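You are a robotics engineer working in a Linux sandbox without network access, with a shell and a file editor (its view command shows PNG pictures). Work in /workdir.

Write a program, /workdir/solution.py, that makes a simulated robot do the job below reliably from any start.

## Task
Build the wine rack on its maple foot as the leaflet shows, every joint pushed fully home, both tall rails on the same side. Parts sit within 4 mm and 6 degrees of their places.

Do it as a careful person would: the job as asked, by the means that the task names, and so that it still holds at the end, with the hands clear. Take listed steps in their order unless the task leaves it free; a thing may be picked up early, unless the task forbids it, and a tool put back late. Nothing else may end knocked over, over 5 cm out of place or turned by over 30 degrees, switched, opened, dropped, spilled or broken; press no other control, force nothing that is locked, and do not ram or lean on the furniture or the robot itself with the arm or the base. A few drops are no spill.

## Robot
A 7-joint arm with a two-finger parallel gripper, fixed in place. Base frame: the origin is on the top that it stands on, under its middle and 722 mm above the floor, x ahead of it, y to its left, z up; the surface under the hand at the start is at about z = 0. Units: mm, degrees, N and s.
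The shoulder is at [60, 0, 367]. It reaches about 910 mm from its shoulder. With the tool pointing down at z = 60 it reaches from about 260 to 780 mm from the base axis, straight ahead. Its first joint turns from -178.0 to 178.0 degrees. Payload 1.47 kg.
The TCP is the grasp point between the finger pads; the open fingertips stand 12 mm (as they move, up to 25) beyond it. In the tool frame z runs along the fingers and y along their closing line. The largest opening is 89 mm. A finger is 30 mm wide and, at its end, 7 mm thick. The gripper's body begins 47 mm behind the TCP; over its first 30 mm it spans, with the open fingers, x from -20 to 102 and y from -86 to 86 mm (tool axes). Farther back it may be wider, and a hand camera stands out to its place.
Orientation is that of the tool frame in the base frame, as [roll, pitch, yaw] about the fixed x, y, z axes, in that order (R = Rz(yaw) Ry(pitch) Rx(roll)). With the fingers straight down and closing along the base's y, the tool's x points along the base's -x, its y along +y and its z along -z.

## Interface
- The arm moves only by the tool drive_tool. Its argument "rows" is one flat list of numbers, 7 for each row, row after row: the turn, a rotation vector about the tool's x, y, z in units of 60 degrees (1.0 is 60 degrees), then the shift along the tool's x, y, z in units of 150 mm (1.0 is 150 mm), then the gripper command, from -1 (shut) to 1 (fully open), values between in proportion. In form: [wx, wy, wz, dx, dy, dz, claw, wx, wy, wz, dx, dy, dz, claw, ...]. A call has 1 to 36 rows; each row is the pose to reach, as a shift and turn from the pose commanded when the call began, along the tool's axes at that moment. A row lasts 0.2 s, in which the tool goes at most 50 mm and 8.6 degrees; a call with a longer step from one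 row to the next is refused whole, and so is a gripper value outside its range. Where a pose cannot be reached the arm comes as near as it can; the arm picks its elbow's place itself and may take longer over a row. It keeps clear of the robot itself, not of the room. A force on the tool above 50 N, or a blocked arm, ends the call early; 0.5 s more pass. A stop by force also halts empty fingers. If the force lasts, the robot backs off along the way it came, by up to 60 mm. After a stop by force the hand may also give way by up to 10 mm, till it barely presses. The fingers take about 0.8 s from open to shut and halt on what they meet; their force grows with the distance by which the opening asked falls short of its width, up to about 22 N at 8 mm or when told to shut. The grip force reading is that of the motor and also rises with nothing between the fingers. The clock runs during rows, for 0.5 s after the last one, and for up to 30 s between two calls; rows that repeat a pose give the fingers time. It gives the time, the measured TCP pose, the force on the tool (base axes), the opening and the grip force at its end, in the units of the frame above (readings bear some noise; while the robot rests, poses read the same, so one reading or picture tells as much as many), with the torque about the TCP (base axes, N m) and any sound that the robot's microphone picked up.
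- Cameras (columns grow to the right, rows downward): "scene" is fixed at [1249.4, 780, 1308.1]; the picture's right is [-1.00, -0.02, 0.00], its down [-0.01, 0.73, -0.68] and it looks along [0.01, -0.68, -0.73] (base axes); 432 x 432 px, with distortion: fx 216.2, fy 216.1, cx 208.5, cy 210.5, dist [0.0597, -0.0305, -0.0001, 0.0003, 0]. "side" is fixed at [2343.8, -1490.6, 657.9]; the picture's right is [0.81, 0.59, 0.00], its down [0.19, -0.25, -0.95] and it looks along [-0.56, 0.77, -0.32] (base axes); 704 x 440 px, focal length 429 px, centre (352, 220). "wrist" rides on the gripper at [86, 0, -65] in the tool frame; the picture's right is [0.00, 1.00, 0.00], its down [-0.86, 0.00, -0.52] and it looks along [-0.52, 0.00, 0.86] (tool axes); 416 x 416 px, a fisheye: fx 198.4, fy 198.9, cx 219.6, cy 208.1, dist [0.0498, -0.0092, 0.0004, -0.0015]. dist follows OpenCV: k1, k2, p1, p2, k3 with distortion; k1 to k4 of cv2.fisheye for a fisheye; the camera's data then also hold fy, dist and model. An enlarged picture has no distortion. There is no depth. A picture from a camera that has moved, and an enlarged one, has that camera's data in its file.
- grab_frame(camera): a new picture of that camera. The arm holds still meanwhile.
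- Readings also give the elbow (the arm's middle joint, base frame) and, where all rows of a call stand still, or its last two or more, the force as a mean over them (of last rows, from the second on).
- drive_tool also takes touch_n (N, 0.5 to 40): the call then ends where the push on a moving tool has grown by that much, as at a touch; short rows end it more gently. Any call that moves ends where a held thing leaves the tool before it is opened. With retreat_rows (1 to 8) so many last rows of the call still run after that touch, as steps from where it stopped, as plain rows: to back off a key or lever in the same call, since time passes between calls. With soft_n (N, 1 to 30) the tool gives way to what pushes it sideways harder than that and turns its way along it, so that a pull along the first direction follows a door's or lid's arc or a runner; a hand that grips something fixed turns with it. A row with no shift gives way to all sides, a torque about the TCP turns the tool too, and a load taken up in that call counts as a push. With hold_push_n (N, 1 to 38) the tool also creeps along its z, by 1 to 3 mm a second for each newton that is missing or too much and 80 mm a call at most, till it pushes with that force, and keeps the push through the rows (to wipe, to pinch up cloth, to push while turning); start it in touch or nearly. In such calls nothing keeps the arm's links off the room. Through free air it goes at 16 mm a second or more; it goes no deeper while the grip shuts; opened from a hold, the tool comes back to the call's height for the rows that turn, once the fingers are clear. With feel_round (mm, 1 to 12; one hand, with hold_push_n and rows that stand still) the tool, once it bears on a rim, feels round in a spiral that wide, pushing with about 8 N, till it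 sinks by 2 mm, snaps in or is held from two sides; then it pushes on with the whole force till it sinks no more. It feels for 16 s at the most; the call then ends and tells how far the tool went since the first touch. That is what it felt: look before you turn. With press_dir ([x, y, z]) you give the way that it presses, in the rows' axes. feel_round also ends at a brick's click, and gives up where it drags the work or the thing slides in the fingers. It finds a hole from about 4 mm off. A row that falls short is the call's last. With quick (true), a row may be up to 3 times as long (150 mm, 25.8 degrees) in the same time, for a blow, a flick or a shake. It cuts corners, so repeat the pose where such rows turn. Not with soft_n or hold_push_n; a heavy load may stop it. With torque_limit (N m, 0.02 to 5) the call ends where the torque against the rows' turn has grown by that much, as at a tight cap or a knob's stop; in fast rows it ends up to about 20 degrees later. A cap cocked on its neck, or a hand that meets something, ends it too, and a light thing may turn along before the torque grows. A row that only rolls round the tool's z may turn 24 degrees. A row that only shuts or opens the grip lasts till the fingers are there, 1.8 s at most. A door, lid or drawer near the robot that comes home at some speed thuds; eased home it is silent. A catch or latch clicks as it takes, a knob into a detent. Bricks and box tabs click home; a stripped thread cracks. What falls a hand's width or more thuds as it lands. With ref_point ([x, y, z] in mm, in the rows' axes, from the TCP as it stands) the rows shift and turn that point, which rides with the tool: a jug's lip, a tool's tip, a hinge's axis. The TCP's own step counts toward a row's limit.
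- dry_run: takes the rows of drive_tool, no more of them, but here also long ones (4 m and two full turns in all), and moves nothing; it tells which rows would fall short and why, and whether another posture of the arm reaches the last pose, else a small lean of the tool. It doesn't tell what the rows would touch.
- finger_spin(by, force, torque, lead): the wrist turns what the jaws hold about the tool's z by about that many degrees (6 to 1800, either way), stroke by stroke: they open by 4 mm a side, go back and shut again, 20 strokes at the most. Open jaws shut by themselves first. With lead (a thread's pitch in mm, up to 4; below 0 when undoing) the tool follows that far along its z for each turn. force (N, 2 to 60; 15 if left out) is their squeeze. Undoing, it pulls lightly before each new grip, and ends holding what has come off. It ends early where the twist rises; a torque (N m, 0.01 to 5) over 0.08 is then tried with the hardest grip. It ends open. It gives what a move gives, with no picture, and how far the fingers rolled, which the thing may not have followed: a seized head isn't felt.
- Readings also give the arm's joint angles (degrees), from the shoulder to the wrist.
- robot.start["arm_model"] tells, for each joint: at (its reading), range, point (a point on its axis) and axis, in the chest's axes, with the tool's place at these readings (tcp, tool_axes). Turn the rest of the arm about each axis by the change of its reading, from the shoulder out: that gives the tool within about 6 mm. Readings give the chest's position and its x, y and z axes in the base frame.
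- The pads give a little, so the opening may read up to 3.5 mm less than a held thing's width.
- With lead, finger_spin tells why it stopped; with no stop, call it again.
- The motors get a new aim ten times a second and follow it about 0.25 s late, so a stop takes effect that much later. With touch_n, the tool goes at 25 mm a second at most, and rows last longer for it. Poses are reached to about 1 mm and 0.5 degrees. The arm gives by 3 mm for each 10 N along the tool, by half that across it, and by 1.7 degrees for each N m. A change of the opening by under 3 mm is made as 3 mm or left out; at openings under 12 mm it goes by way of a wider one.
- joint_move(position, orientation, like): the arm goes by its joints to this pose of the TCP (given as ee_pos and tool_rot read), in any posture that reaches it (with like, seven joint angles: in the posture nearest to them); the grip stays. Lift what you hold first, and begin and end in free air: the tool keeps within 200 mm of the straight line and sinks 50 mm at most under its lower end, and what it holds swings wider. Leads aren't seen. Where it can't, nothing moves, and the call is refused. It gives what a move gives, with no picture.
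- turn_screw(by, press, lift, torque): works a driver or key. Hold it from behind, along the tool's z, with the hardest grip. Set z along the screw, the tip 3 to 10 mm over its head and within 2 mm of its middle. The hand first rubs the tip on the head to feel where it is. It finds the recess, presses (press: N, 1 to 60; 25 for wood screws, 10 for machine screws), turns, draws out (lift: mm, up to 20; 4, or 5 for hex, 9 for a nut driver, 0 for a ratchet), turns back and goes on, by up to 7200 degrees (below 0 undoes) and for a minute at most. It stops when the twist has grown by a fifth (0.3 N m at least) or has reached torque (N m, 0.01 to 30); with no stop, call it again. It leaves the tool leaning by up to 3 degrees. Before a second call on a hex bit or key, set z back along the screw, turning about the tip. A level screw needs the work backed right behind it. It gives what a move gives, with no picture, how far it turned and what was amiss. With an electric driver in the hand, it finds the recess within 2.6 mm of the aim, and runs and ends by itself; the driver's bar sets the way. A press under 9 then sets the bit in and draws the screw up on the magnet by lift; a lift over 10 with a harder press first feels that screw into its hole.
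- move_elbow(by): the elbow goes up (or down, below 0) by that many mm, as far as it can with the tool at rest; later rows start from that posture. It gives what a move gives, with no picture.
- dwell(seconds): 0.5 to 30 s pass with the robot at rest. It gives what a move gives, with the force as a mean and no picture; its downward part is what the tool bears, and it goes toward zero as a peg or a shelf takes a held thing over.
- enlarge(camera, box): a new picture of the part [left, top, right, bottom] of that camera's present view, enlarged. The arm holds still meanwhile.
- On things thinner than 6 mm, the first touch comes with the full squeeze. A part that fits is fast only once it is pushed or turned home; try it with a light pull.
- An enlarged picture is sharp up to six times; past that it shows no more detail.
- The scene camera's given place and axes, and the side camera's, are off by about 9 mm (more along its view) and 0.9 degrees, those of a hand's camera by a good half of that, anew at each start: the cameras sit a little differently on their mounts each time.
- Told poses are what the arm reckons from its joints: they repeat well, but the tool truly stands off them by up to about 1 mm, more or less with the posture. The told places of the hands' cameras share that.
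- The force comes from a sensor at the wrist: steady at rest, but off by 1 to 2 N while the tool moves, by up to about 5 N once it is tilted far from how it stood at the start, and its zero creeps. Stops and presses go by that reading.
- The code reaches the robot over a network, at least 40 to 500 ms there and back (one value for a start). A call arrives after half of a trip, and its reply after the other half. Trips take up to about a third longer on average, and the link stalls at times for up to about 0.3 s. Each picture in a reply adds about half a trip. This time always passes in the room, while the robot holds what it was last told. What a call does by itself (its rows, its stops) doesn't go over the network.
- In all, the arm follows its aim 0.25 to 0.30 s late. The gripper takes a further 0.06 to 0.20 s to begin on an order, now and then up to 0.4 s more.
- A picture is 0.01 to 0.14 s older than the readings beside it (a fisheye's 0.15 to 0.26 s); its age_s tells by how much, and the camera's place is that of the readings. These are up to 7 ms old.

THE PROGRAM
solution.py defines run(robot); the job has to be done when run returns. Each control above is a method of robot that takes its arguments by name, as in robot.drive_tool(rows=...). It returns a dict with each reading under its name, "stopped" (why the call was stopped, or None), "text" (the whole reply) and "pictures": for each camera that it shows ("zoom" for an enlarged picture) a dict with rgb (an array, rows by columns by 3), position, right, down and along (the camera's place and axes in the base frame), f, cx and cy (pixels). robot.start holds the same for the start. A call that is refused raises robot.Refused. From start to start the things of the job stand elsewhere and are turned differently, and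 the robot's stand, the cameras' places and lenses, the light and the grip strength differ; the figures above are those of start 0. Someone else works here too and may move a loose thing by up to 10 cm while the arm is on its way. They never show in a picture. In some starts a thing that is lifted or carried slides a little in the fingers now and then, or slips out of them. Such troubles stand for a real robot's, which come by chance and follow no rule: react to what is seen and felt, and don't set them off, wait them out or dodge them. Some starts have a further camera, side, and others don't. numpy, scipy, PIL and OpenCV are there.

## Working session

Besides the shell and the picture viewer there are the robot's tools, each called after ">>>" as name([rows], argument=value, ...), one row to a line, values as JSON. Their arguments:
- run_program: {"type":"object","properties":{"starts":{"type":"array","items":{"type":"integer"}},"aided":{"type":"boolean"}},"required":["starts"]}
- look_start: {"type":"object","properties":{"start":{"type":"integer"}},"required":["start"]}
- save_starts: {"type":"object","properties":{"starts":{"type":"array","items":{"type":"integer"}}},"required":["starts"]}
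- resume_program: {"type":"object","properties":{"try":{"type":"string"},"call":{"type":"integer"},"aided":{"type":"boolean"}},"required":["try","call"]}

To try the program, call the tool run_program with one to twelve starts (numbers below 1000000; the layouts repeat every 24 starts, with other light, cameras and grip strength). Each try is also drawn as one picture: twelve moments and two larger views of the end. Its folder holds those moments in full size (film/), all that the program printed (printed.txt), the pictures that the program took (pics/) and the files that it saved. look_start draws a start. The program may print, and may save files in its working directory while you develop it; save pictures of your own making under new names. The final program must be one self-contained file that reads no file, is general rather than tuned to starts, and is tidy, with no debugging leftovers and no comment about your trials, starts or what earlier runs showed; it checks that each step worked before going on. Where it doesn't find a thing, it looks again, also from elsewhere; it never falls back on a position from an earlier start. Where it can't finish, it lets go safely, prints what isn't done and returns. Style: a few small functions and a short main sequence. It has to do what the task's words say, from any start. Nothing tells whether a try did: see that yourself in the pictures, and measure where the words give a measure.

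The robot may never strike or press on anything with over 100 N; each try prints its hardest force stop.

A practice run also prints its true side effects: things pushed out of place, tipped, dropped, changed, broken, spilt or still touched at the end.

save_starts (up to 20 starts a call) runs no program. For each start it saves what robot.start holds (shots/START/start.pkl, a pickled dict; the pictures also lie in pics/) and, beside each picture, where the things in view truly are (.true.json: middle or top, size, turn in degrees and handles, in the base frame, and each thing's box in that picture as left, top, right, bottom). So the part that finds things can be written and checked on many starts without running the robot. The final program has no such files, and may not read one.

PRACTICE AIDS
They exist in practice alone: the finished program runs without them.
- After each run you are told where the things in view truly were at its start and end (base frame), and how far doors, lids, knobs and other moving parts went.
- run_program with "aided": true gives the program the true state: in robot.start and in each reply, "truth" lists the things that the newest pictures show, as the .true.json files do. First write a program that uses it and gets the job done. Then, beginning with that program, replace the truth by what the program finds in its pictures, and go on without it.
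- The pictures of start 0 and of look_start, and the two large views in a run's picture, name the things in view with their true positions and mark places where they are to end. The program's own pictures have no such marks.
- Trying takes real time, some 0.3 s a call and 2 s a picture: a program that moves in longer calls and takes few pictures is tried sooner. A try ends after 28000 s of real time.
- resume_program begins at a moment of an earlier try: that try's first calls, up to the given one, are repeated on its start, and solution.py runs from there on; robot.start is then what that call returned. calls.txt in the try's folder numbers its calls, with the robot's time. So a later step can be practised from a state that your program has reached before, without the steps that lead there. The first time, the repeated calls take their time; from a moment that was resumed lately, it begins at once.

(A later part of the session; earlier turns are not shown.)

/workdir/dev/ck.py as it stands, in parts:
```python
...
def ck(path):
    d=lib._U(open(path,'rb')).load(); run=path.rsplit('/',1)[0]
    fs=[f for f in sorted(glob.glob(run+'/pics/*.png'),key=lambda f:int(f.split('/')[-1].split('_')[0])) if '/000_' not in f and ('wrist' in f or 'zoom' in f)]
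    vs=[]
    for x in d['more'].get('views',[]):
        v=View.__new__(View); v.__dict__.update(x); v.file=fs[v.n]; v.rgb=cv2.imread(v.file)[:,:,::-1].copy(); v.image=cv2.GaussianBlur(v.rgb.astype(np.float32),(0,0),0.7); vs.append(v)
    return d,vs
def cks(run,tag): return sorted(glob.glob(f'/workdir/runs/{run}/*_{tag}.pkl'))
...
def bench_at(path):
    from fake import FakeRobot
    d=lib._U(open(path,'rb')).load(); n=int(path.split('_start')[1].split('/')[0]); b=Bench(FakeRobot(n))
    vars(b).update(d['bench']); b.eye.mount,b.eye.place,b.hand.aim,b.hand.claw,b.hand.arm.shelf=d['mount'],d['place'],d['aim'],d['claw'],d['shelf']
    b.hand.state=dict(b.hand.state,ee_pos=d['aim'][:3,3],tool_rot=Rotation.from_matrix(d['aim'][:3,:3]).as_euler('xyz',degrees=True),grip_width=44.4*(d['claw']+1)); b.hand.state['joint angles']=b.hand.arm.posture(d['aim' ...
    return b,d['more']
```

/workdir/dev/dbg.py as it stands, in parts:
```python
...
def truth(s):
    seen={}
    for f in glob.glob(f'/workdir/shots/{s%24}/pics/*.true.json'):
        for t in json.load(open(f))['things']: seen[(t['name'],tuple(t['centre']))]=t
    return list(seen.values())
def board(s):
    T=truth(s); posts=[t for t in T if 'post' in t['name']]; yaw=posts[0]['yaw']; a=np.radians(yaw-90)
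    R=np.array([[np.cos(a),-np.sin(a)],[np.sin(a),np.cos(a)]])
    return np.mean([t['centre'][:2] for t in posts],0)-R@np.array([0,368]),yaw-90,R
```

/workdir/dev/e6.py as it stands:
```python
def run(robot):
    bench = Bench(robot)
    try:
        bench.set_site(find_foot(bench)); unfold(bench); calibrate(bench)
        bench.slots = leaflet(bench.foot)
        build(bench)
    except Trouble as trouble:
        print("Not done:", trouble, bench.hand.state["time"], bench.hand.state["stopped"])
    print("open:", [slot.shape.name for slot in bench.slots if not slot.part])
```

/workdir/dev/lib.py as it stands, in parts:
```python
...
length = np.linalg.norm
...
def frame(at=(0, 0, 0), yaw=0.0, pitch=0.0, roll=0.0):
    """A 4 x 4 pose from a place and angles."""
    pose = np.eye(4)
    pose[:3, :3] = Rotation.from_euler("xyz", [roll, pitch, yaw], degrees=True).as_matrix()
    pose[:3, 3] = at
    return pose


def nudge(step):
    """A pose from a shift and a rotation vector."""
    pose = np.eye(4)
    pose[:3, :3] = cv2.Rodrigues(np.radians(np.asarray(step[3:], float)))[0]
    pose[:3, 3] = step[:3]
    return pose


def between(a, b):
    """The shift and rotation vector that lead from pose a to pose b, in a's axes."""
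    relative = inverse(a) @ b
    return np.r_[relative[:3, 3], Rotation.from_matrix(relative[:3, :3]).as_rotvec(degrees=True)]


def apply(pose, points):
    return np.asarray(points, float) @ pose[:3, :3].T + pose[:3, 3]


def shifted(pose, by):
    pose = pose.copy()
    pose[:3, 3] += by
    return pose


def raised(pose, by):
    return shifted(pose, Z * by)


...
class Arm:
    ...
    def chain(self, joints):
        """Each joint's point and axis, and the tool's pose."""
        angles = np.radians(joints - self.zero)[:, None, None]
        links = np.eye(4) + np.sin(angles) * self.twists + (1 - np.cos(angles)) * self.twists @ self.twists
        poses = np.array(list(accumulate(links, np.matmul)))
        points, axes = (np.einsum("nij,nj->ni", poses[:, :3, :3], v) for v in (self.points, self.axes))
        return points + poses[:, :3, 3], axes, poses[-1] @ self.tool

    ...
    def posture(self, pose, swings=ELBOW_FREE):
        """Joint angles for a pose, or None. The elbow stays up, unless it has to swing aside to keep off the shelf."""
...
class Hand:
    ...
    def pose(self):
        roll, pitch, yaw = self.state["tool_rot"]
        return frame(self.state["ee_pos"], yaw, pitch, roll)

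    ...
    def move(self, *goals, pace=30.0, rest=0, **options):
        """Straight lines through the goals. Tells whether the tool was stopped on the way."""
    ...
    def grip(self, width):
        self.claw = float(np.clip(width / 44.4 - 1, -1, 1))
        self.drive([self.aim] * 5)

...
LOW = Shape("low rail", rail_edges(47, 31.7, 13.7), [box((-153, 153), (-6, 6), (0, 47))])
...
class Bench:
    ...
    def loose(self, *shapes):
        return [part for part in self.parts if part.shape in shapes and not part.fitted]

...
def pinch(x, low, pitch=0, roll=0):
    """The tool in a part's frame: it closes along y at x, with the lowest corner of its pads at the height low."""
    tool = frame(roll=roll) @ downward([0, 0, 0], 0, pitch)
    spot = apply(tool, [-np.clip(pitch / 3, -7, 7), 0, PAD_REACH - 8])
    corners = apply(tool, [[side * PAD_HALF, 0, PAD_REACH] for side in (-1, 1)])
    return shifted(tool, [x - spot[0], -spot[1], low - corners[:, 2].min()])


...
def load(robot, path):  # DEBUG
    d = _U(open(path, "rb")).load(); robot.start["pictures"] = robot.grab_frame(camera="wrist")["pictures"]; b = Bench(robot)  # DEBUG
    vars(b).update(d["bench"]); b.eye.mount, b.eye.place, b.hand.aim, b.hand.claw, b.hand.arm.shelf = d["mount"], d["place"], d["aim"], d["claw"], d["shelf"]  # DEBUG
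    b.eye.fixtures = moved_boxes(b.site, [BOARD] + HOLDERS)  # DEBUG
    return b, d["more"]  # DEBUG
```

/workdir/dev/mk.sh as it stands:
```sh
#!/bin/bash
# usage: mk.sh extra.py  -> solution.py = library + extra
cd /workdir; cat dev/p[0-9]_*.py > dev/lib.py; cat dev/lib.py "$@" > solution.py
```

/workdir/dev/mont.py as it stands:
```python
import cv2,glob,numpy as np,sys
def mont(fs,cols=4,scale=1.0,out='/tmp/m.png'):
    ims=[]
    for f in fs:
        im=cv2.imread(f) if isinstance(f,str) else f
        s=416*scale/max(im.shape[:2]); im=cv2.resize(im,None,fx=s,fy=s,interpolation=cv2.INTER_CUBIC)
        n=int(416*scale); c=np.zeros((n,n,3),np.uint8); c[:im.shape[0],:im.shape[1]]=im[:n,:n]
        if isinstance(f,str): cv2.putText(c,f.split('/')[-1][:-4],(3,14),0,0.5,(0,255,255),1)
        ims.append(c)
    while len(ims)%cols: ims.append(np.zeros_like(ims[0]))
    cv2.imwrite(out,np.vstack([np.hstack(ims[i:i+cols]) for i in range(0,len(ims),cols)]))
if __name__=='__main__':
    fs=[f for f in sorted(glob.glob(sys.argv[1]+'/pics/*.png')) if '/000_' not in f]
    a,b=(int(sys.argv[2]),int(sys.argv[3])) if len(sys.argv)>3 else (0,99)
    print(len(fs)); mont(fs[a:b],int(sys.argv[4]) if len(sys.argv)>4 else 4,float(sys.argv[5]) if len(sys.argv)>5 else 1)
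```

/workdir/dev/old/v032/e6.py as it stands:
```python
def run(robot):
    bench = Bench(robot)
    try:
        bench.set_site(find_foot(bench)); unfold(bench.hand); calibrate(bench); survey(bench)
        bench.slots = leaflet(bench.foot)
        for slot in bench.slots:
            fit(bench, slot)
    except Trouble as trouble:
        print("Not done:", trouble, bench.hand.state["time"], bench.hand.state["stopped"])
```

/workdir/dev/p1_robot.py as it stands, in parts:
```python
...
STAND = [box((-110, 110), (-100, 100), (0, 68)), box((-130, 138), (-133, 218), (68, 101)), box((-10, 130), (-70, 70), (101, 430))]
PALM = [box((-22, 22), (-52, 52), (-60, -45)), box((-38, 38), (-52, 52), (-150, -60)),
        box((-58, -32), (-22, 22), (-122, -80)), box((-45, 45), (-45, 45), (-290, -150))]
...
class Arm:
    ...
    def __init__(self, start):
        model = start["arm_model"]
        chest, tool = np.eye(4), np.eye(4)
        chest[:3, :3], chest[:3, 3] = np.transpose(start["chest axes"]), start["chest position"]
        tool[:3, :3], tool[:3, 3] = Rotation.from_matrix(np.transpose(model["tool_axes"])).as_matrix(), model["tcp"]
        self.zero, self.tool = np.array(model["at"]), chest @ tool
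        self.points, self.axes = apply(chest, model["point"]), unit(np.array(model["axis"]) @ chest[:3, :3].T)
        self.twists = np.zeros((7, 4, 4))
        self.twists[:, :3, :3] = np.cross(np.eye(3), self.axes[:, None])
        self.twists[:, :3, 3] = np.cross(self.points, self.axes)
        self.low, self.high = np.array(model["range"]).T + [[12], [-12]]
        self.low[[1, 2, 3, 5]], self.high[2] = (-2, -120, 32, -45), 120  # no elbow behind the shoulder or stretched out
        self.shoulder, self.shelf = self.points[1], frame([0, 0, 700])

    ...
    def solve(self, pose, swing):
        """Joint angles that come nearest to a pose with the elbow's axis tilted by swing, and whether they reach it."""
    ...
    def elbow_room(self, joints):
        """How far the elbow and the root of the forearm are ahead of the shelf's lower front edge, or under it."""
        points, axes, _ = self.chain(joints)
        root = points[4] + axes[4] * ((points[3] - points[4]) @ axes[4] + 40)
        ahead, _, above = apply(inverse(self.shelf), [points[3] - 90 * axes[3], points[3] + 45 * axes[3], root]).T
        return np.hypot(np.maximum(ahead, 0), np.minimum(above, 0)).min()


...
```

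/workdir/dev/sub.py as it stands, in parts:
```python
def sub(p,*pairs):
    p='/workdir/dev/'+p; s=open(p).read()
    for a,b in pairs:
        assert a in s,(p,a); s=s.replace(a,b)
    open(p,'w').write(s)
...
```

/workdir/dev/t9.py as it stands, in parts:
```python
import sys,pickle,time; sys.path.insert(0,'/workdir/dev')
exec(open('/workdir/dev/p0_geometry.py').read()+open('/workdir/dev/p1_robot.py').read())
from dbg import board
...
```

View /tmp/mast.png

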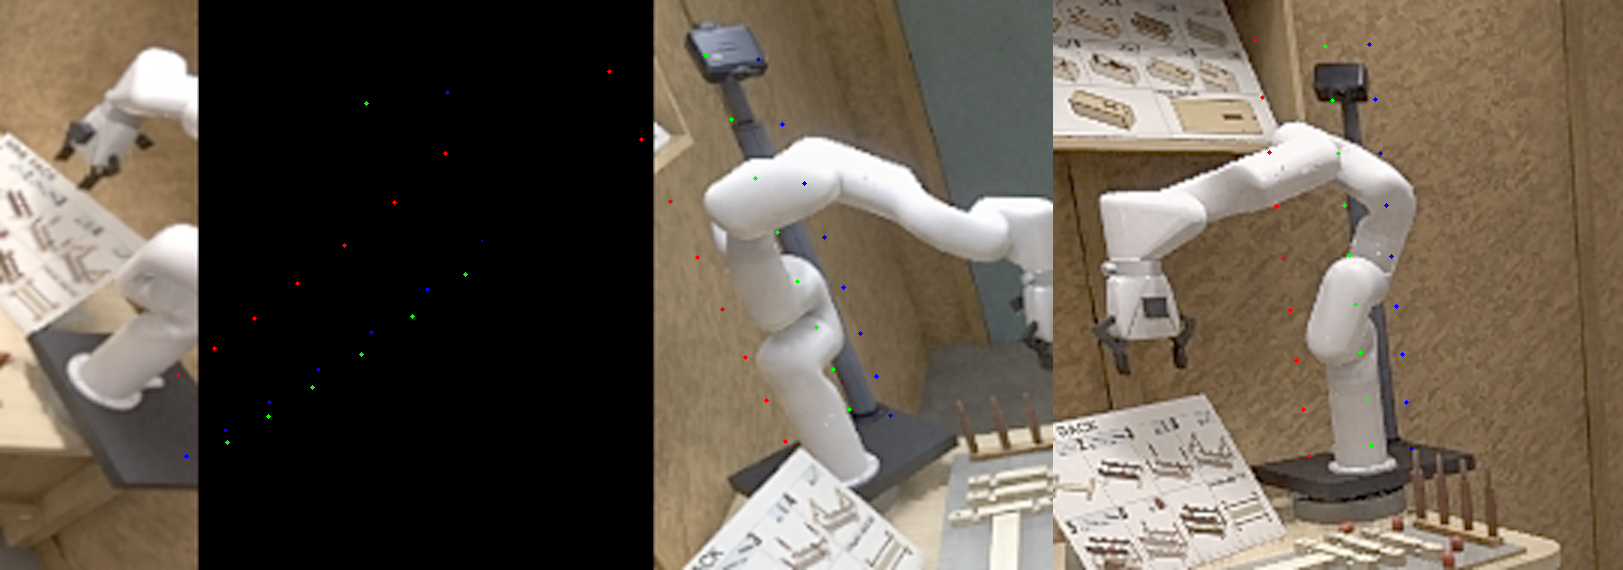

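```bash
cd /workdir/dev && cat > t21.py <<'E'
from ck import *
import pickle
b,_=bench_at(cks('044_start5','fit')[7]); arm=b.hand.arm
REF=[[122,45,-100,133.5,36.5,88],[125,47,-104,134,38,89],[140,48,-107,137,36,83],[121,40,-78,130,26,77],[123,41,-80,130,28,78],[127,47,-104,132,41,94],[138,50,-112,152,27,74],[141,40,-110,147,21,75],[146,28,-90,162,38,37],[141,29,-94,162,39,39],[130,35.1,-105.3,134.9,30,82.6],[118,50,-112,142,38,83]]
OK=[[119.2,41.1,-95.8,133,33.8,86],[113.9,37.2,-87.3,133,30,84],[131.1,33.8,-106,135.3,29,82],[143,30,-108,142,15,76],[144,14,-102,131,6,79],[149,22,-88,168,40,24],[110,38,-74,127,29,86],[107,33,-53,124,21,72]]
def pts(j):
    p,a,_=arm.chain(np.r_[j,0]); return p,a
for n,S in (('ref',REF),('ok',OK)):
    for j in S:
        p,a=pts(j); print(n,j,p[2].round(),p[3].round(),a[3].round(2))
# triangulate
def ray(s,cam,px):
    p=pickle.load(open(f'/workdir/shots/{s}/start.pkl','rb'))['pictures'][cam]; return p['position']
print(ray(5,'scene',0),ray(0,'side',0))
best=[]
for x,y in product(range(-140,-20,5),range(120,220,5)):
  for lo,hi in ((-90,45),(-45,45),(0,0),(-60,0),(0,45),(-30,30)):
    def d(j):
        p,a=pts(j); q=np.r_[np.linspace(p[3]+lo*a[3],p[3]+hi*a[3],8),np.linspace(p[1],p[2],8)]; return length(q[:,:2]-[x,y],axis=1).min()
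    r=np.array([d(j) for j in REF]); o=np.array([d(j) for j in OK]); best.append((np.sort(r)[-2]-o.min(),x,y,lo,hi,r.max(),o.min()))
best.sort(); 
for t in best[:8]: print(np.round(t,1))
E
python -W ignore t21.py
```

```text
ref [122, 45, -100, 133.5, 36.5, 88] [-50. 176. 574.] [ -3. 198. 581.] [-0.22  0.68 -0.7 ]
ref [125, 47, -104, 134, 38, 89] [-63. 175. 567.] [-16. 198. 576.] [-0.18  0.68 -0.71]
ref [140, 48, -107, 137, 36, 83] [-107.  140.  563.] [-67. 172. 574.] [-0.3   0.64 -0.71]
ref [121, 40, -78, 130, 26, 77] [-37. 161. 591.] [  3. 195. 584.] [-0.56  0.54 -0.63]
ref [123, 41, -80, 130, 28, 78] [-45. 161. 588.] [ -5. 195. 582.] [-0.55  0.53 -0.65]
ref [127, 47, -104, 132, 41, 94] [-69. 171. 567.] [-23. 195. 576.] [-0.2   0.67 -0.71]
ref [138, 50, -112, 152, 27, 74] [-107.  150.  555.] [-65. 178. 570.] [-0.19  0.68 -0.71]
ref [141, 40, -110, 147, 21, 75] [-86. 118. 591.] [-45. 148. 603.] [-0.34  0.72 -0.6 ]
ref [146, 28, -90, 162, 38, 37] [-54.  77. 626.] [-25. 120. 626.] [-0.73  0.49 -0.47]
ref [141, 29, -94, 162, 39, 39] [-50.  89. 623.] [-15. 128. 625.] [-0.63  0.6  -0.48]
ref [130, 35.1, -105.3, 134.9, 30, 82.6] [-48. 129. 607.] [ -2. 153. 615.] [-0.31  0.77 -0.55]
ref [118, 50, -112, 142, 38, 83] [-45. 198. 555.] [  4. 210. 570.] [ 0.05  0.7  -0.71]
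ok [119.2, 41.1, -95.8, 133, 33.8, 86] [-34. 168. 588.] [ 14. 190. 591.] [-0.28  0.7  -0.65]
ok [113.9, 37.2, -87.3, 133, 30, 84] [-12. 162. 600.] [ 35. 185. 599.] [-0.37  0.71 -0.6 ]
ok [131.1, 33.8, -106, 135.3, 29, 82] [-47. 123. 610.] [ -1. 147. 619.] [-0.32  0.78 -0.53]
ok [143, 30, -108, 142, 15, 76] [-57.  88. 621.] [-16. 119. 629.] [-0.47  0.74 -0.48]
ok [144, 14, -102, 131, 6, 79] [  3.  41. 651.] [ 41.  77. 654.] [-0.65  0.73 -0.24]
ok [149, 22, -88, 168, 40, 24] [-34.  56. 639.] [ -9. 102. 638.] [-0.81  0.45 -0.37]
ok [110, 38, -74, 127, 29, 86] [ -2. 169. 598.] [ 42. 197. 589.] [-0.52  0.62 -0.59]
ok [107, 33, -53, 124, 21, 72] [ 13. 152. 613.] [ 46. 190. 596.] [-0.77  0.46 -0.44]
[1516.  -658.3 1063.7] [ 2343.8 -1490.6   657.9]
[ -4.3 -55.  150.  -30.   30.   31.6  26.4]
[ -3.9 -60.  150.  -30.   30.   35.7  30.2]
[  -3.7 -140.   170.   -90.    45.   103.4  104.3]
[  -3.7 -140.   170.   -45.    45.   103.4  104.3]
[  -3.7 -140.   170.     0.    45.   103.4  104.3]
[  -3.5 -135.   170.   -90.    45.    98.5   99.5]
[  -3.5 -135.   170.   -45.    45.    98.5   99.5]
[  -3.5 -135.   170.     0.    45.    98.5   99.5]
```

```bash
cd /workdir/dev && cat > t22.py <<'E'
from ck import *
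fs=[f for f in cks('044_start13','inspect') if 434<float(f.split('/')[-1][:6])<460]
d,vs=ck(fs[0]); p=d['more']['part']
d2,vs2=ck(cks('044_start13','survey')[0])
ims=[cv2.resize(v.rgb[:,:,::-1],(600,600),interpolation=cv2.INTER_CUBIC) for v in vs+vs2[:1]]
cv2.imwrite('/tmp/a.png',np.hstack(ims))
import dbg
for s in range(24):
    c,yaw,R=dbg.board(s)
    out=[]
    for t in dbg.truth(s):
        if 'rail' in t['name']:
            l=R.T@(np.array(t['centre'][:2])-c)+[30,0]; out.append(f"{t['name'][:4]}({l[0]:.0f},{l[1]:.0f},z{t['centre'][2]:.0f},{(t['yaw']-yaw+90)%180-90:.0f})")
    print(s,c,yaw,*out)
E
python -W ignore t22.py
```

```text
0 [ 375. -390.] 0.0 tall(30,-195,z45,0) low (30,-251,z35,0) tall(30,-307,z45,0) low (30,-363,z35,0)
1 [540.72 -10.72] 45.0 tall(31,-195,z45,0) low (58,-275,z35,0) tall(30,-307,z45,0) low (31,-363,z35,0)
2 [ 375. -390.] 0.0 tall(30,-195,z45,0) low (30,-251,z35,0) tall(30,-307,z45,0) low (30,-363,z35,0)
3 [540.72 -10.72] 45.0 tall(31,-195,z45,0) low (30,-251,z35,0) tall(30,-307,z45,0) low (31,-363,z35,0)
4 [ 375. -390.] 0.0 tall(30,-195,z45,0) low (30,-251,z35,0) tall(30,-307,z45,0) low (30,-363,z35,0)
5 [470.22  60.28] 45.0 tall(30,-195,z45,0) low (30,-251,z35,0) tall(30,-307,z45,0) low (30,-364,z35,0)
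6 [540.72 -10.72] 45.0 tall(31,-195,z45,0) low (30,-251,z35,0) tall(30,-307,z45,0) low (31,-363,z35,0)
7 [540.72 -10.72] 45.0 tall(31,-195,z45,0) low (30,-251,z35,0) tall(30,-307,z45,0) low (31,-363,z35,0)
8 [ 375. -390.] 0.0 tall(30,-195,z45,0) low (27,-280,z35,0) tall(30,-307,z45,0) low (30,-363,z35,0)
9 [ 375. -390.] 0.0 tall(30,-195,z45,0) low (30,-251,z35,0) tall(30,-307,z45,0) low (30,-363,z35,0)
10 [ 375. -390.] 0.0 tall(30,-195,z45,0) low (30,-251,z35,0) tall(30,-307,z45,0) low (30,-363,z35,0)
11 [540.72 -10.72] 45.0 tall(31,-195,z45,0) low (30,-251,z35,0) tall(30,-307,z45,0) low (31,-363,z35,0)
12 [ 375. -340.] 0.0 tall(30,-195,z45,0) low (30,-251,z35,0) tall(30,-307,z45,0) low (30,-363,z35,0)
13 [ 375. -390.] 0.0 tall(30,-195,z45,0) low (30,-251,z35,0) tall(30,-307,z45,0) low (44,-377,z37,-9)
14 [ 375. -390.] 0.0 tall(30,-195,z45,0) low (30,-251,z35,0) tall(30,-307,z45,0) low (30,-363,z35,0)
15 [540.72 -10.72] 45.0 tall(31,-195,z45,0) low (30,-251,z35,0) tall(30,-307,z45,0) low (31,-363,z35,0)
16 [ 375. -390.] 0.0 tall(30,-195,z45,0) low (30,-251,z35,0) tall(30,-307,z45,0) low (30,-363,z35,0)
17 [ 375. -390.] 0.0 tall(30,-195,z45,0) low (30,-251,z35,0) tall(30,-307,z45,0) low (30,-363,z35,0)
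18 [ 375. -390.] 0.0 tall(30,-195,z45,0) low (30,-251,z35,0) tall(30,-307,z45,0) low (30,-363,z35,0)
19 [ 375. -340.] 0.0 tall(30,-195,z45,0) low (30,-251,z35,0) tall(30,-307,z45,0) low (30,-363,z35,0)
20 [ 375. -390.] 0.0 tall(30,-195,z45,0) low (30,-251,z35,0) tall(30,-307,z45,0) low (30,-363,z35,0)
21 [ 375. -390.] 0.0 tall(30,-195,z45,0) low (30,-251,z35,0) tall(30,-307,z45,0) low (30,-363,z35,0)
22 [ 375. -390.] 0.0 tall(30,-195,z45,0) low (30,-251,z35,0) tall(30,-307,z45,0) low (30,-363,z35,0)
23 [ 375. -340.] 0.0 tall(30,-195,z45,0) low (30,-251,z35,0) tall(30,-307,z45,0) low (30,-363,z35,0)
```

View /tmp/a.png

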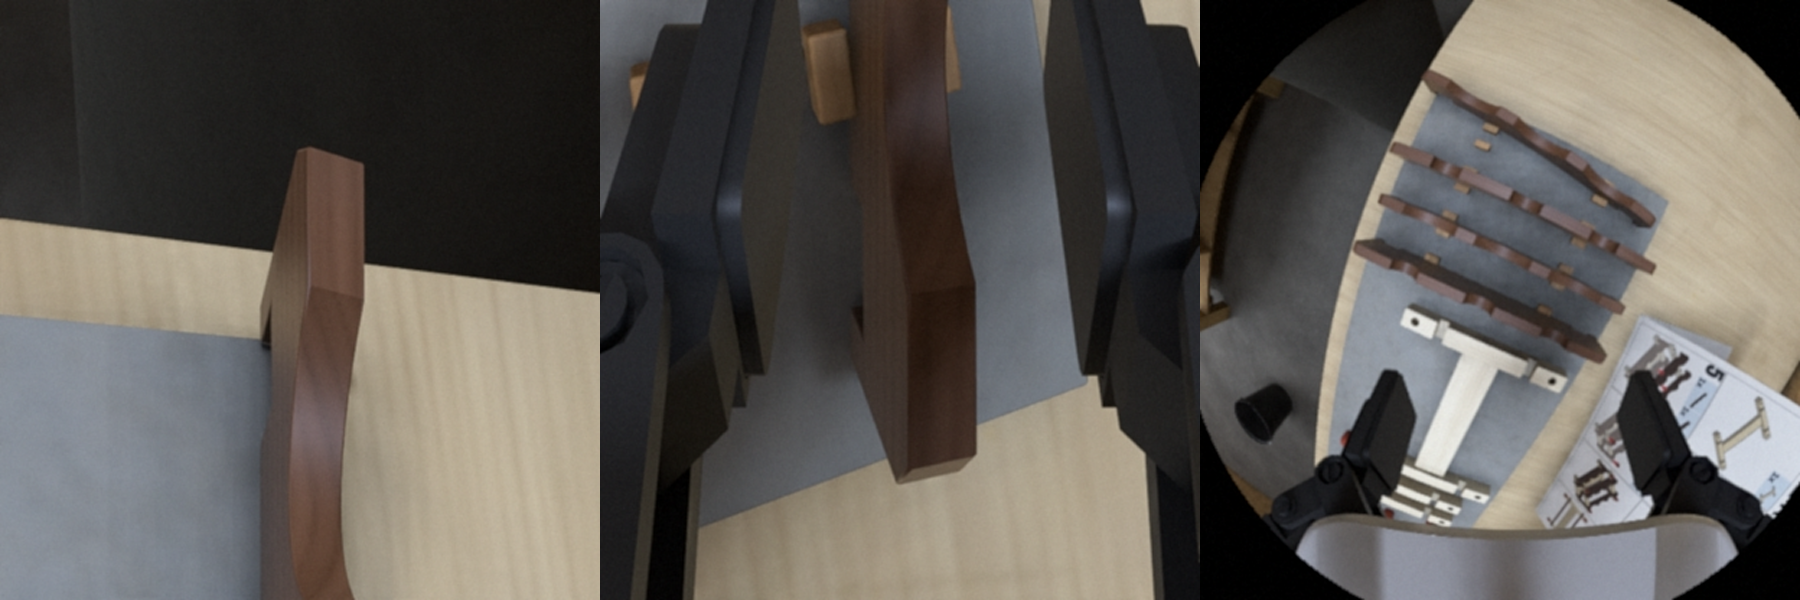

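```bash
cd /workdir && for r in 044_start0 044_start2 044_start10 044_start1 044_start5 042_start2 041_start2; do echo "--- $r"; grep -A3 '^===== \(low\|tall\) rail\|^----- \(low\|tall\)' runs/$r/log.txt | grep -v '^inspect\|^--$' | sed 's/  */ /g' | tail -6 | cut -c1-140; done; grep -c . runs/044_start13/calls.txt; awk '$2>430 && $2<460' runs/044_start13/calls.txt | tr '\n' ';'
```

```text
--- 044_start0
===== tall rail [ 374.64 -696.67 45.3 ] True [ 0.56 -1.8 -58. 23.36 9.3 177.44] 28 55 28 55 410.4
gripped 12.0 22.2 [-0.4 3. 1.2]
lifted 12.0 [ 0.2 -0.2 -1.5] None 430.6
===== low rail [ 374.42 -751.91 35.5 ] True [-44.81 -5.03 -54.54 -16.07 31.78 -4.61] 32 55 32 55 455.2
gripped 14.5 21.7 [-1.4 8.8 2.9]
lifted 12.0 [ 0.8 0. -0.5] None 477.7
--- 044_start2
===== tall rail [ 375.72 -696.47 45.3 ] True [ 0.56 -1.8 -58. 23.36 9.3 177.44] 28 55 28 55 507.1
gripped 12.0 27.8 [-0.6 3.7 1.4]
lifted 12.0 [-0.3 -0.2 -1.3] None 527.1
===== low rail [ 375.69 -751.23 35.5 ] True [-44.81 -5.03 -54.54 -16.07 31.78 -4.61] 32 55 32 55 551.2
gripped 14.5 27.7 [-2. 8.7 4.1]
lifted 12.0 [ 0.1 0.4 -0.5] None 572.8
--- 044_start10
===== tall rail [ 374.78 -698.13 45.3 ] True [ 0.56 -1.8 -58. 23.36 9.3 177.44] 28 55 28 55 403.2
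gripped 12.0 27.7 [-0.5 3.7 0.3]
lifted 12.0 [ 0.2 0.1 -1.8] None 422.8
===== low rail [ 375.08 -753.62 35.5 ] True [-44.81 -5.03 -54.54 -16.07 31.78 -4.61] 32 55 32 55 446.6
gripped 12.7 27.8 [-2.6 13.4 4.1]
lifted 12.0 [-0.5 0.4 -1. ] None 467.5
--- 044_start1
===== tall rail [ 757.48 -227.37 45.3 ] True [ 0.56 -0. -58.15 -0. 15. 0. ] 28 55 28 55 384.1
gripped 12.0 28.1 [ 0. 0. -0.2]
lifted 12.0 [ 0. -0.3 -1.4] None 401.3
===== low rail [ 796.82 -266.41 35.5 ] True [-45.73 -1.83 -39.52 -5.81 34.97 -1.83] 28 55 28 55 426.3
gripped 12.0 28.0 [-0.3 1.9 0.6]
lifted 12.0 [ 0.4 0.2 -1.2] None 444.4
--- 044_start5
===== tall rail [ 687.28 -156.55 45.3 ] True [ 0.56 0. -58.15 -0. 15. 0. ] 28 55 28 55 400.2
gripped 12.0 27.9 [0.5 0. 0.2]
lifted 12.0 [ 0.1 0.2 -1.6] None 414.2
===== low rail [ 726.71 -196.11 35.5 ] True [-45.73 0. -39.67 -0. 35. 0. ] 28 55 28 55 434.1
gripped 12.0 27.7 [-0.5 -0.3 0.2]
lifted 12.0 [ 0. -0.6 -0.9] None 449.9
--- 042_start2
--- 041_start2
===== low rail [ 376.02 -751.77 35.5 ] True [-44.19 -7.24 -53.23 -23.45 29.56 -6.28] (np.int64(36), 55) (np.int64(36), 55) 638.5
gripped 15.6 27.9 [-2.5 11.3 5.6]
lifted 12.0 [ 3.6 -3.2 5.7] None 665.5
===== low rail [ 378.49 -149.51 35.5 ] True [ -3.73 0. -47.67 -0. 35. 0. ] (np.int64(28), 55) (np.int64(28), 55) 741.0
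gripped 12.0 27.4 [ 0.4 -0.7 0. ]
lifted 12.0 [ 0.5 -0.7 -1.1] None 764.1
568
305 430.2 s drive_tool;306 432.2 s drive_tool;307 433.5 s drive_tool;308 434.6 s dwell;309 434.7 s enlarge;310 434.9 s enlarge;311 439.5 s drive_tool;312 441.1 s joint_move;313 444.6 s joint_move;314 445.7 s dwell;315 445.8 s enlarge;316 446.0 s enlarge;317 446.9 s drive_tool;318 449.6 s drive_tool;319 451.6 s drive_tool;320 452.8 s drive_tool;321 454.1 s drive_tool;322 456.9 s drive_tool;323 458.0 s drive_tool;grep: runs/042_start2/log.txt: No such file or directory
```

```bash
cd /workdir && ls runs/044_start13/*inspect.pkl | tail -9 | head -2; cat > dev/e11.py <<'E'
def run(robot):
    b, more = load(robot, "/workdir/runs/044_start13/0446.0_inspect.pkl"); h = b.hand; h.aim = h.pose
    part = more["part"]; part = next(p for p in b.parts if p.shape is LOW and not p.fitted)
    tool = h.pose; idle = h.force; m0 = np.array(h.state["moment"])
    def say(t): print(t, h.width, h.force - idle, np.array(h.state["moment"]) - m0, between(tool, h.pose), str(h.state["stopped"])[:40])
    h.grip(0); say("grip")
    near = apply(part.pose, [95 * np.sign(-part.pose[0, 0]), 0, 5]); print(near, part.pose)
    def about(p, at, rv): return shifted(nudge([0, 0, 0, *rv]) @ shifted(p, -at), at)
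    ax = part.pose[:3, 1] * np.sign(part.pose[1, 1])
    p = about(tool, near, -5 * ax); h.move(p, pace=4, rest=2); say("pitched")
    p = about(p, near, 8 * Z); h.move(about(about(tool, near, -5 * ax), near, 4 * Z), p, pace=4, rest=2); say("yawed")
    for dz in (5, 10, 20):
        h.move(raised(p, dz), pace=4, rest=2); say(dz)
E
dev/mk.sh dev/e11.py
```

```text
runs/044_start13/0407.1_inspect.pkl
runs/044_start13/0445.7_inspect.pkl
```

>>> resume_program(try="044_start13", call=318)

```text
start 13: the program crashed; ended at 450 s after 0 calls; force stops 0; side effects: none; picture: runs/047_start13/film.png
truly, at the start (base frame, mm): tall notched rail middle [375.0, -585.0, 45.0], turned 180.0 degrees; low scalloped rail middle [375.0, -641.0, 35.0], turned 180.0 degrees; notched maple runner middle [375.0, -200.0, 25.0], turned 90.0 degrees; tall notched rail middle [375.0, -697.0, 45.0], turned 180.0 degrees; low scalloped rail middle [389.0, -767.0, 37.0], turned -9.0 degrees; notched maple runner middle [375.0, -143.0, 25.0], turned 90.0 degrees; turned walnut post middle [480.0, -22.0, 89.0], turned 90.0 degrees; red finial middle [295.0, -100.0, 27.0], turned 92.0 degrees; turned walnut post middle [410.0, -22.0, 89.0], turned 90.0 degrees; red finial middle [383.0, -65.0, 27.0], turned -59.0 degrees; turned walnut post middle [340.0, -22.0, 89.0], turned 90.0 degrees; red finial middle [185.0, 20.0, 12.0], turned -91.0 degrees; turned walnut post middle [270.0, -22.0, 89.0], turned 90.0 degrees; red finial middle [492.0, -252.0, 27.0], turned 5.0 degrees
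truly, at the end (base frame, mm): tall notched rail middle [404.0, -389.0, 45.0], turned 90.0 degrees; low scalloped rail middle [284.0, -389.0, 35.0], turned 90.0 degrees; notched maple runner middle [345.0, -519.0, 146.0], turned 90.0 degrees; tall notched rail middle [404.0, -388.0, 166.0], turned -90.0 degrees; low scalloped rail middle [390.0, -767.0, 36.0], turned -9.0 degrees; notched maple runner middle [344.0, -259.0, 146.0], turned 90.0 degrees; turned walnut post middle [438.0, -518.0, 97.0], turned 30.0 degrees; turned walnut post middle [437.0, -258.0, 97.0], turned 75.0 degrees; red finial middle [383.0, -65.0, 27.0], turned -59.0 degrees; turned walnut post middle [252.0, -519.0, 97.0], turned 30.0 degrees; turned walnut post middle [251.0, -259.0, 97.0], turned 30.0 degrees; red finial middle [492.0, -252.0, 27.0], turned 5.0 degrees; maple rack foot middle [344.0, -389.0, 25.0], turned 90.0 degrees; wine rack parts board middle [375.0, -390.0, 15.0], turned 90.0 degrees; wine rack leaflet middle [55.0, -446.0, 133.0], turned 97.0 degrees
Traceback (most recent call last):
  File "solution.py", line 1322, in run
    b, more = load(robot, "/workdir/runs/044_start13/0446.0_inspect.pkl"); h = b.hand; h.aim = h.pose
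              ~~~~^^^^^^^^^^^^^^^^^^^^^^^^^^^^^^^^^^^^^^^^^^^^^^^^^^^^^^^
  File "solution.py", line 1317, in load
    d = _U(open(path, "rb")).load(); robot.start["pictures"] = robot.grab_frame(camera="wrist")["pictures"]; b = Bench(robot)  # DEBUG
           ~~~~^^^^^^^^^^^^
FileNotFoundError: [Errno 2] No such file or directory: '/workdir/runs/044_start13/0446.0_inspect.pkl'
```

```bash
cd /workdir && sed -i 's/0446.0_inspect/0445.7_inspect/' dev/e11.py && dev/mk.sh dev/e11.py
```

```text
(no output)
```

>>> resume_program(try="044_start13", call=318)

```text
start 13: the program ran to its end; ended at 459 s after 7 calls; force stops 0; side effects: wr body1 is still touched; picture: runs/048_start13/film.png
truly, at the start (base frame, mm): tall notched rail middle [375.0, -585.0, 45.0], turned 180.0 degrees; low scalloped rail middle [375.0, -641.0, 35.0], turned 180.0 degrees; notched maple runner middle [375.0, -200.0, 25.0], turned 90.0 degrees; tall notched rail middle [375.0, -697.0, 45.0], turned 180.0 degrees; low scalloped rail middle [389.0, -767.0, 37.0], turned -9.0 degrees; notched maple runner middle [375.0, -143.0, 25.0], turned 90.0 degrees; turned walnut post middle [480.0, -22.0, 89.0], turned 90.0 degrees; red finial middle [295.0, -100.0, 27.0], turned 92.0 degrees; turned walnut post middle [410.0, -22.0, 89.0], turned 90.0 degrees; red finial middle [383.0, -65.0, 27.0], turned -59.0 degrees; turned walnut post middle [340.0, -22.0, 89.0], turned 90.0 degrees; red finial middle [185.0, 20.0, 12.0], turned -91.0 degrees; turned walnut post middle [270.0, -22.0, 89.0], turned 90.0 degrees; red finial middle [492.0, -252.0, 27.0], turned 5.0 degrees
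truly, at the end (base frame, mm): tall notched rail middle [402.0, -377.0, 45.0], turned 90.0 degrees; low scalloped rail middle [282.0, -377.0, 35.0], turned 90.0 degrees; notched maple runner middle [341.0, -507.0, 146.0], turned 90.0 degrees; tall notched rail middle [401.0, -377.0, 166.0], turned -90.0 degrees; low scalloped rail middle [384.0, -754.0, 38.0], turned -9.0 degrees; notched maple runner middle [342.0, -247.0, 146.0], turned 90.0 degrees; turned walnut post middle [434.0, -507.0, 97.0], turned 29.0 degrees; turned walnut post middle [435.0, -247.0, 97.0], turned 74.0 degrees; red finial middle [382.0, -54.0, 27.0], turned -60.0 degrees; turned walnut post middle [248.0, -507.0, 97.0], turned 30.0 degrees; red finial middle [490.0, -242.0, 27.0], turned 5.0 degrees; maple rack foot middle [341.0, -377.0, 25.0], turned 90.0 degrees; wine rack parts board middle [372.0, -379.0, 15.0], turned 90.0 degrees; wine rack leaflet middle [55.0, -446.0, 133.0], turned 97.0 degrees
grip 16.4 [ 1.6 -2.6  0. ] [ 0.31 -0.22 -0.02] [-0.02 -0.62 -0.35  0.49  0.12  0.59] None
[ 295.34 -751.46   17.  ] [[  -0.99   -0.15    0.    389.27]
 [   0.15   -0.99    0.   -765.72]
 [   0.      0.      1.     12.  ]
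 [   0.      0.      0.      1.  ]]
pitched 16.1 [ 3.8 -7.  -4.8] [ 0.44 -0.04  0.2 ] [-3.07 -0.91 -2.85  0.02  5.02  1.4 ] None
yawed 16.8 [  2.3 -11.1  -5.3] [ 0.27 -0.11 -0.45] [-5.82 -3.68 -5.77  3.39  7.06 -3.81] None
5 16.8 [ 0.4 -9.3 -9.3] [ 0.27 -0.18 -0.51] [-5.98 -5.06 -7.34  3.67  6.9  -3.71] None
10 16.8 [  0.1  -6.9 -11.9] [ 0.32 -0.16 -0.52] [-5.95 -6.49 -8.43  4.12  6.86 -3.66] None
20 16.8 [  0.1  -6.4 -14.9] [ 0.36 -0.1  -0.48] [ -5.5   -9.63 -10.35   4.74   6.51  -3.39] None
```

```bash
cd /workdir/dev && cat > t22.py <<'E'
from ck import *
import dbg
for s in (13,37,61,85,1,25,49,8,32,56):
    try: print(s,[(t['centre'],t['yaw']) for t in dbg.truth(s) if 'low' in t['name']])
    except Exception as e: print(s,e)
for run,t0 in (('044_start13',434),('044_start2',551)):
    f=min(cks(run,'fit'),key=lambda f:abs(float(f.split('/')[-1][:6])-t0)); b,_=bench_at(f); part=b.loose(LOW)[0]; b.hand.arm.low[3]=26
    print(part.pose[:3,3])
    for x in (42,85,110,130,140):
        out=[]
        for pitch in (0,10,20,30,40,50,60):
            best=None
            for roll in range(0,25):
                for sx,sp,sr,yaw in product((1,-1),(1,-1),(1,-1),(0,)):
                    tool=part.pose@frame(yaw=yaw)@pinch(sx*x,27,sp*pitch,sr*roll)
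                    if tool[0,3]<part.pose[0,3] and b.hand.arm.posture(tool,(0,)) is not None and b.hand.arm.posture(raised(tool,22),(0,)) is not None: best=roll;break
                if best is not None: break
            out.append(best)
        print(x,out)
E
python -W ignore t22.py
```

```text
13 [([375.0, -641.0, 35.0], 180.0), ([389.0, -767.0, 37.0], -9.0)]
37 [([375.0, -641.0, 35.0], 180.0), ([389.0, -767.0, 37.0], -9.0)]
61 [([375.0, -641.0, 35.0], 180.0), ([389.0, -767.0, 37.0], -9.0)]
85 [([375.0, -641.0, 35.0], 180.0), ([389.0, -767.0, 37.0], -9.0)]
1 [([755.0, -185.0, 35.0], -135.0), ([798.0, -267.0, 35.0], -135.0)]
25 [([755.0, -185.0, 35.0], -135.0), ([798.0, -267.0, 35.0], -135.0)]
49 [([755.0, -185.0, 35.0], -135.0), ([798.0, -267.0, 35.0], -135.0)]
8 [([372.0, -670.0, 35.0], 0.0), ([375.0, -753.0, 35.0], -180.0)]
32 [([372.0, -670.0, 35.0], 0.0), ([375.0, -753.0, 35.0], -180.0)]
56 [([372.0, -670.0, 35.0], 0.0), ([375.0, -753.0, 35.0], -180.0)]
[ 389.27 -765.72   12.  ]
42 [None, 21, 17, 14, 13, 14, 19]
85 [20, 15, 11, 9, 8, 8, 12]
110 [16, 12, 8, 6, 5, 6, 9]
130 [14, 10, 7, 5, 4, 4, 7]
140 [13, 9, 6, 4, 3, 4, 7]
[ 375.69 -751.23   12.  ]
42 [21, 18, 15, 15, 16, 19, None]
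85 [17, 14, 12, 12, 13, 17, None]
110 [15, 12, 11, 11, 12, 16, None]
130 [13, 11, 10, 10, 12, 16, None]
140 [12, 11, 10, 10, 12, 16, None]
```

```bash
cd /workdir/dev && mkdir -p old/v044 && cp p[0-9]_*.py old/v044/ && cat sub.py && python - <<'E'
from sub import *
sub('p1_robot.py','''PALM = [''','''MAST, MAST_ROOM = (-95, 185), 112  # the pole on the robot's stand, and how far the elbow has to keep from it
PALM = [''')
sub('p1_robot.py','''(-2, -120, 32, -45), 120  # no elbow behind the shoulder or stretched out''','''(-12, -120, 30, -45), 120  # no elbow far back or stretched out''')
sub('p1_robot.py','''        """How far the elbow and the root of the forearm are ahead of the shelf's lower front edge, or under it."""
        points, axes, _ = self.chain(joints)
''','''        """How far the elbow and the root of the forearm are ahead of the shelf's lower front edge, or under it."""
        points, axes, _ = self.chain(joints)
        if length(points[3, :2] - MAST) < MAST_ROOM:
            return 0
''')
E
cat > t21.py <<'E'
from ck import *
b,_=bench_at(cks('044_start5','fit')[7]); arm=b.hand.arm
for J in ([125,47,-104,134,38,89,-50.],[140,48,-107,137,36,83,127.],[149,22,-88,168,40,24,-83.],[138,50,-112,152,27,74,116.]):
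  p=arm.chain(np.array(J))[2]; print(p[:3,3],p[:3,2])
  for s in (0,-15,-28,-42,15,28,42):
    j,ok=arm.solve(p,s); print('  ',s,j.round(),ok,round(arm.elbow_room(j)),arm.chain(j)[0][3].round())
E
./mk.sh dev/e6.py; python -W ignore t21.py
```

```text
def sub(p,*pairs):
    p='/workdir/dev/'+p; s=open(p).read()
    for a,b in pairs:
        assert a in s,(p,a); s=s.replace(a,b)
    open(p,'w').write(s)
def cut(p,a,b,new):
    p='/workdir/dev/'+p; s=open(p).read(); i=s.index(a); j=s.index(b,i) if b else len(s)
    open(p,'w').write(s[:i]+new+s[j:])
[313.41 168.74 251.28] [-0.34 -0.15 -0.93]
   0 [ 32.  -2.   0. 137.   3.  73. -15.] False 65 [ 96.  22. 662.]
   -15 [ 148.   17. -119.  137.   16.   75.  -27.] True 44 [ 34.  71. 655.]
   -28 [ 133.   30. -107.  136.   26.   80.  -38.] True 64 [  6. 130. 629.]
   -42 [ 125.   47. -104.  134.   38.   89.  -50.] True 106 [-16. 198. 576.]
   15 [-85.  17. 119. 137. -10.  74.  -3.] True 50 [111. -56. 655.]
   28 [-71.  30. 107. 136. -21.  77.   9.] True 55 [ 151. -108.  629.]
   42 [-62.  47. 104. 135. -34.  85.  21.] True 94 [ 201. -159.  575.]
[292.35 201.42 253.46] [-0.2  -0.24 -0.95]
   0 [ 43.  -2.  -0. 140.  -2.  70. 163.] False 81 [ 91.  28. 662.]
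   -15 [ 163.   21. -120.  139.   13.   71.  149.] False 37 [ -2.  66. 650.]
   -28 [ 150.   31. -113.  139.   23.   74.  140.] True 41 [-31. 108. 629.]
   -42 [ 140.   48. -107.  137.   36.   83.  127.] True 76 [-67. 172. 574.]
   15 [-84.  19. 120. 140. -16.  71. 163.] False 45 [113. -68. 652.]
   28 [-72.  24. 119. 139. -21.  74. 163.] False 47 [132. -77. 646.]
   42 [-62.  35. 111. 138. -30.  79. 163.] False 65 [ 175. -110.  619.]
[246.05 154.83  95.41] [ 0.04 -0.17 -0.98]
   0 [ 41.  -2.  -0. 169. -26.  21. -38.] False 79 [ 92.  28. 662.]
   -15 [153.  13. -99. 169.  16.  19. -66.] False 80 [ 31.  72. 654.]
   -28 [149.  26. -86. 167.  47.  27. -88.] True 84 [-25. 113. 629.]
   -42 [ 150.   44.  -83.  164.   67.   42. -102.] True 86 [-97. 149. 571.]
   15 [-64.  11. 100. 167. -48.  27. -23.] True 79 [127. -20. 657.]
   28 [-58.  27.  90. 165. -66.  41. -10.] True 82 [176. -86. 627.]
   42 [-58.  45.  88. 163. -77.  56.  -5.] True 106 [ 216. -148.  574.]
[290.4   63.74 227.33] [-0.22 -0.37 -0.9 ]
   0 [ 28.  -2.  -0. 154. -14.  72. 154.] False 60 [ 98.  19. 662.]
   -15 [ 159.   29. -120.  154.    6.   67.  136.] False 29 [-38.  85. 635.]
   -28 [ 149.   36. -120.  153.   14.   69.  129.] False 36 [-45. 115. 620.]
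   -42 [ 138.   50. -112.  152.   27.   74.  116.] True 77 [-65. 178. 570.]
   15 [-108.   29.  120.  153.  -29.   75.  163.] False 45 [  67. -127.  636.]
   28 [-97.  33. 120. 152. -35.  79. 163.] False 52 [  88. -143.  626.]
   42 [-86.  42. 118. 150. -41.  86. 163.] False 72 [ 118. -174.  602.]Traceback (most recent call last):
  File "<stdin>", line 2, in <module>
  File "/workdir/dev/sub.py", line 3, in sub
    for a,b in pairs:
        ^^^
ValueError: too many values to unpack (expected 2)
```

```bash
cd /workdir/dev && python - <<'E'
from sub import *
sub('p1_robot.py',('''PALM = [''','''MAST, MAST_ROOM = (-95, 185), 112  # the pole on the robot's stand, and how far the elbow has to keep from it
PALM = ['''),('''(-2, -120, 32, -45), 120  # no elbow behind the shoulder or stretched out''','''(-12, -120, 30, -45), 120  # no elbow far back or stretched out'''),
('''        points, axes, _ = self.chain(joints)
        root =''','''        points, axes, _ = self.chain(joints)
        if length(points[3, :2] - MAST) < MAST_ROOM:
            return 0
        root ='''))
E
./mk.sh dev/e6.py; python -W ignore t21.py | grep -v '^   -\?[12][58]'
```

```text
[313.41 168.74 251.28] [-0.34 -0.15 -0.93]
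   0 [ 32.  -8.   0. 137.   3.  73. -15.] True 42 [ 70.   6. 665.]
   -42 [ 125.   47. -104.  134.   38.   89.  -50.] True 0 [-16. 198. 576.]
   42 [-62.  47. 104. 135. -34.  85.  21.] True 94 [ 201. -159.  575.]
[292.35 201.42 253.46] [-0.2  -0.24 -0.95]
   0 [ 43. -11.  -0. 140.  -3.  69. 163.] False 43 [ 57.  -3. 665.]
   -42 [ 140.   48. -107.  137.   36.   83.  127.] True 0 [-67. 172. 574.]
   42 [-62.  35. 111. 138. -30.  79. 163.] False 65 [ 175. -110.  619.]
[246.05 154.83  95.41] [ 0.04 -0.17 -0.98]
   0 [ 41.  -3.  -0. 169. -26.  21. -38.] False 73 [ 87.  23. 663.]
   -42 [ 150.   44.  -83.  164.   67.   42. -102.] True 0 [-97. 149. 571.]
   42 [-58.  45.  88. 163. -77.  56.  -5.] True 106 [ 216. -148.  574.]
[290.4   63.74 227.33] [-0.22 -0.37 -0.9 ]
   0 [ 27. -12.  -0. 153. -14.  69. 155.] False 35 [ 52.  -5. 665.]
   -42 [ 138.   50. -112.  152.   27.   74.  116.] True 0 [-65. 178. 570.]
   42 [-86.  42. 118. 150. -41.  86. 163.] False 72 [ 118. -174.  602.]
```

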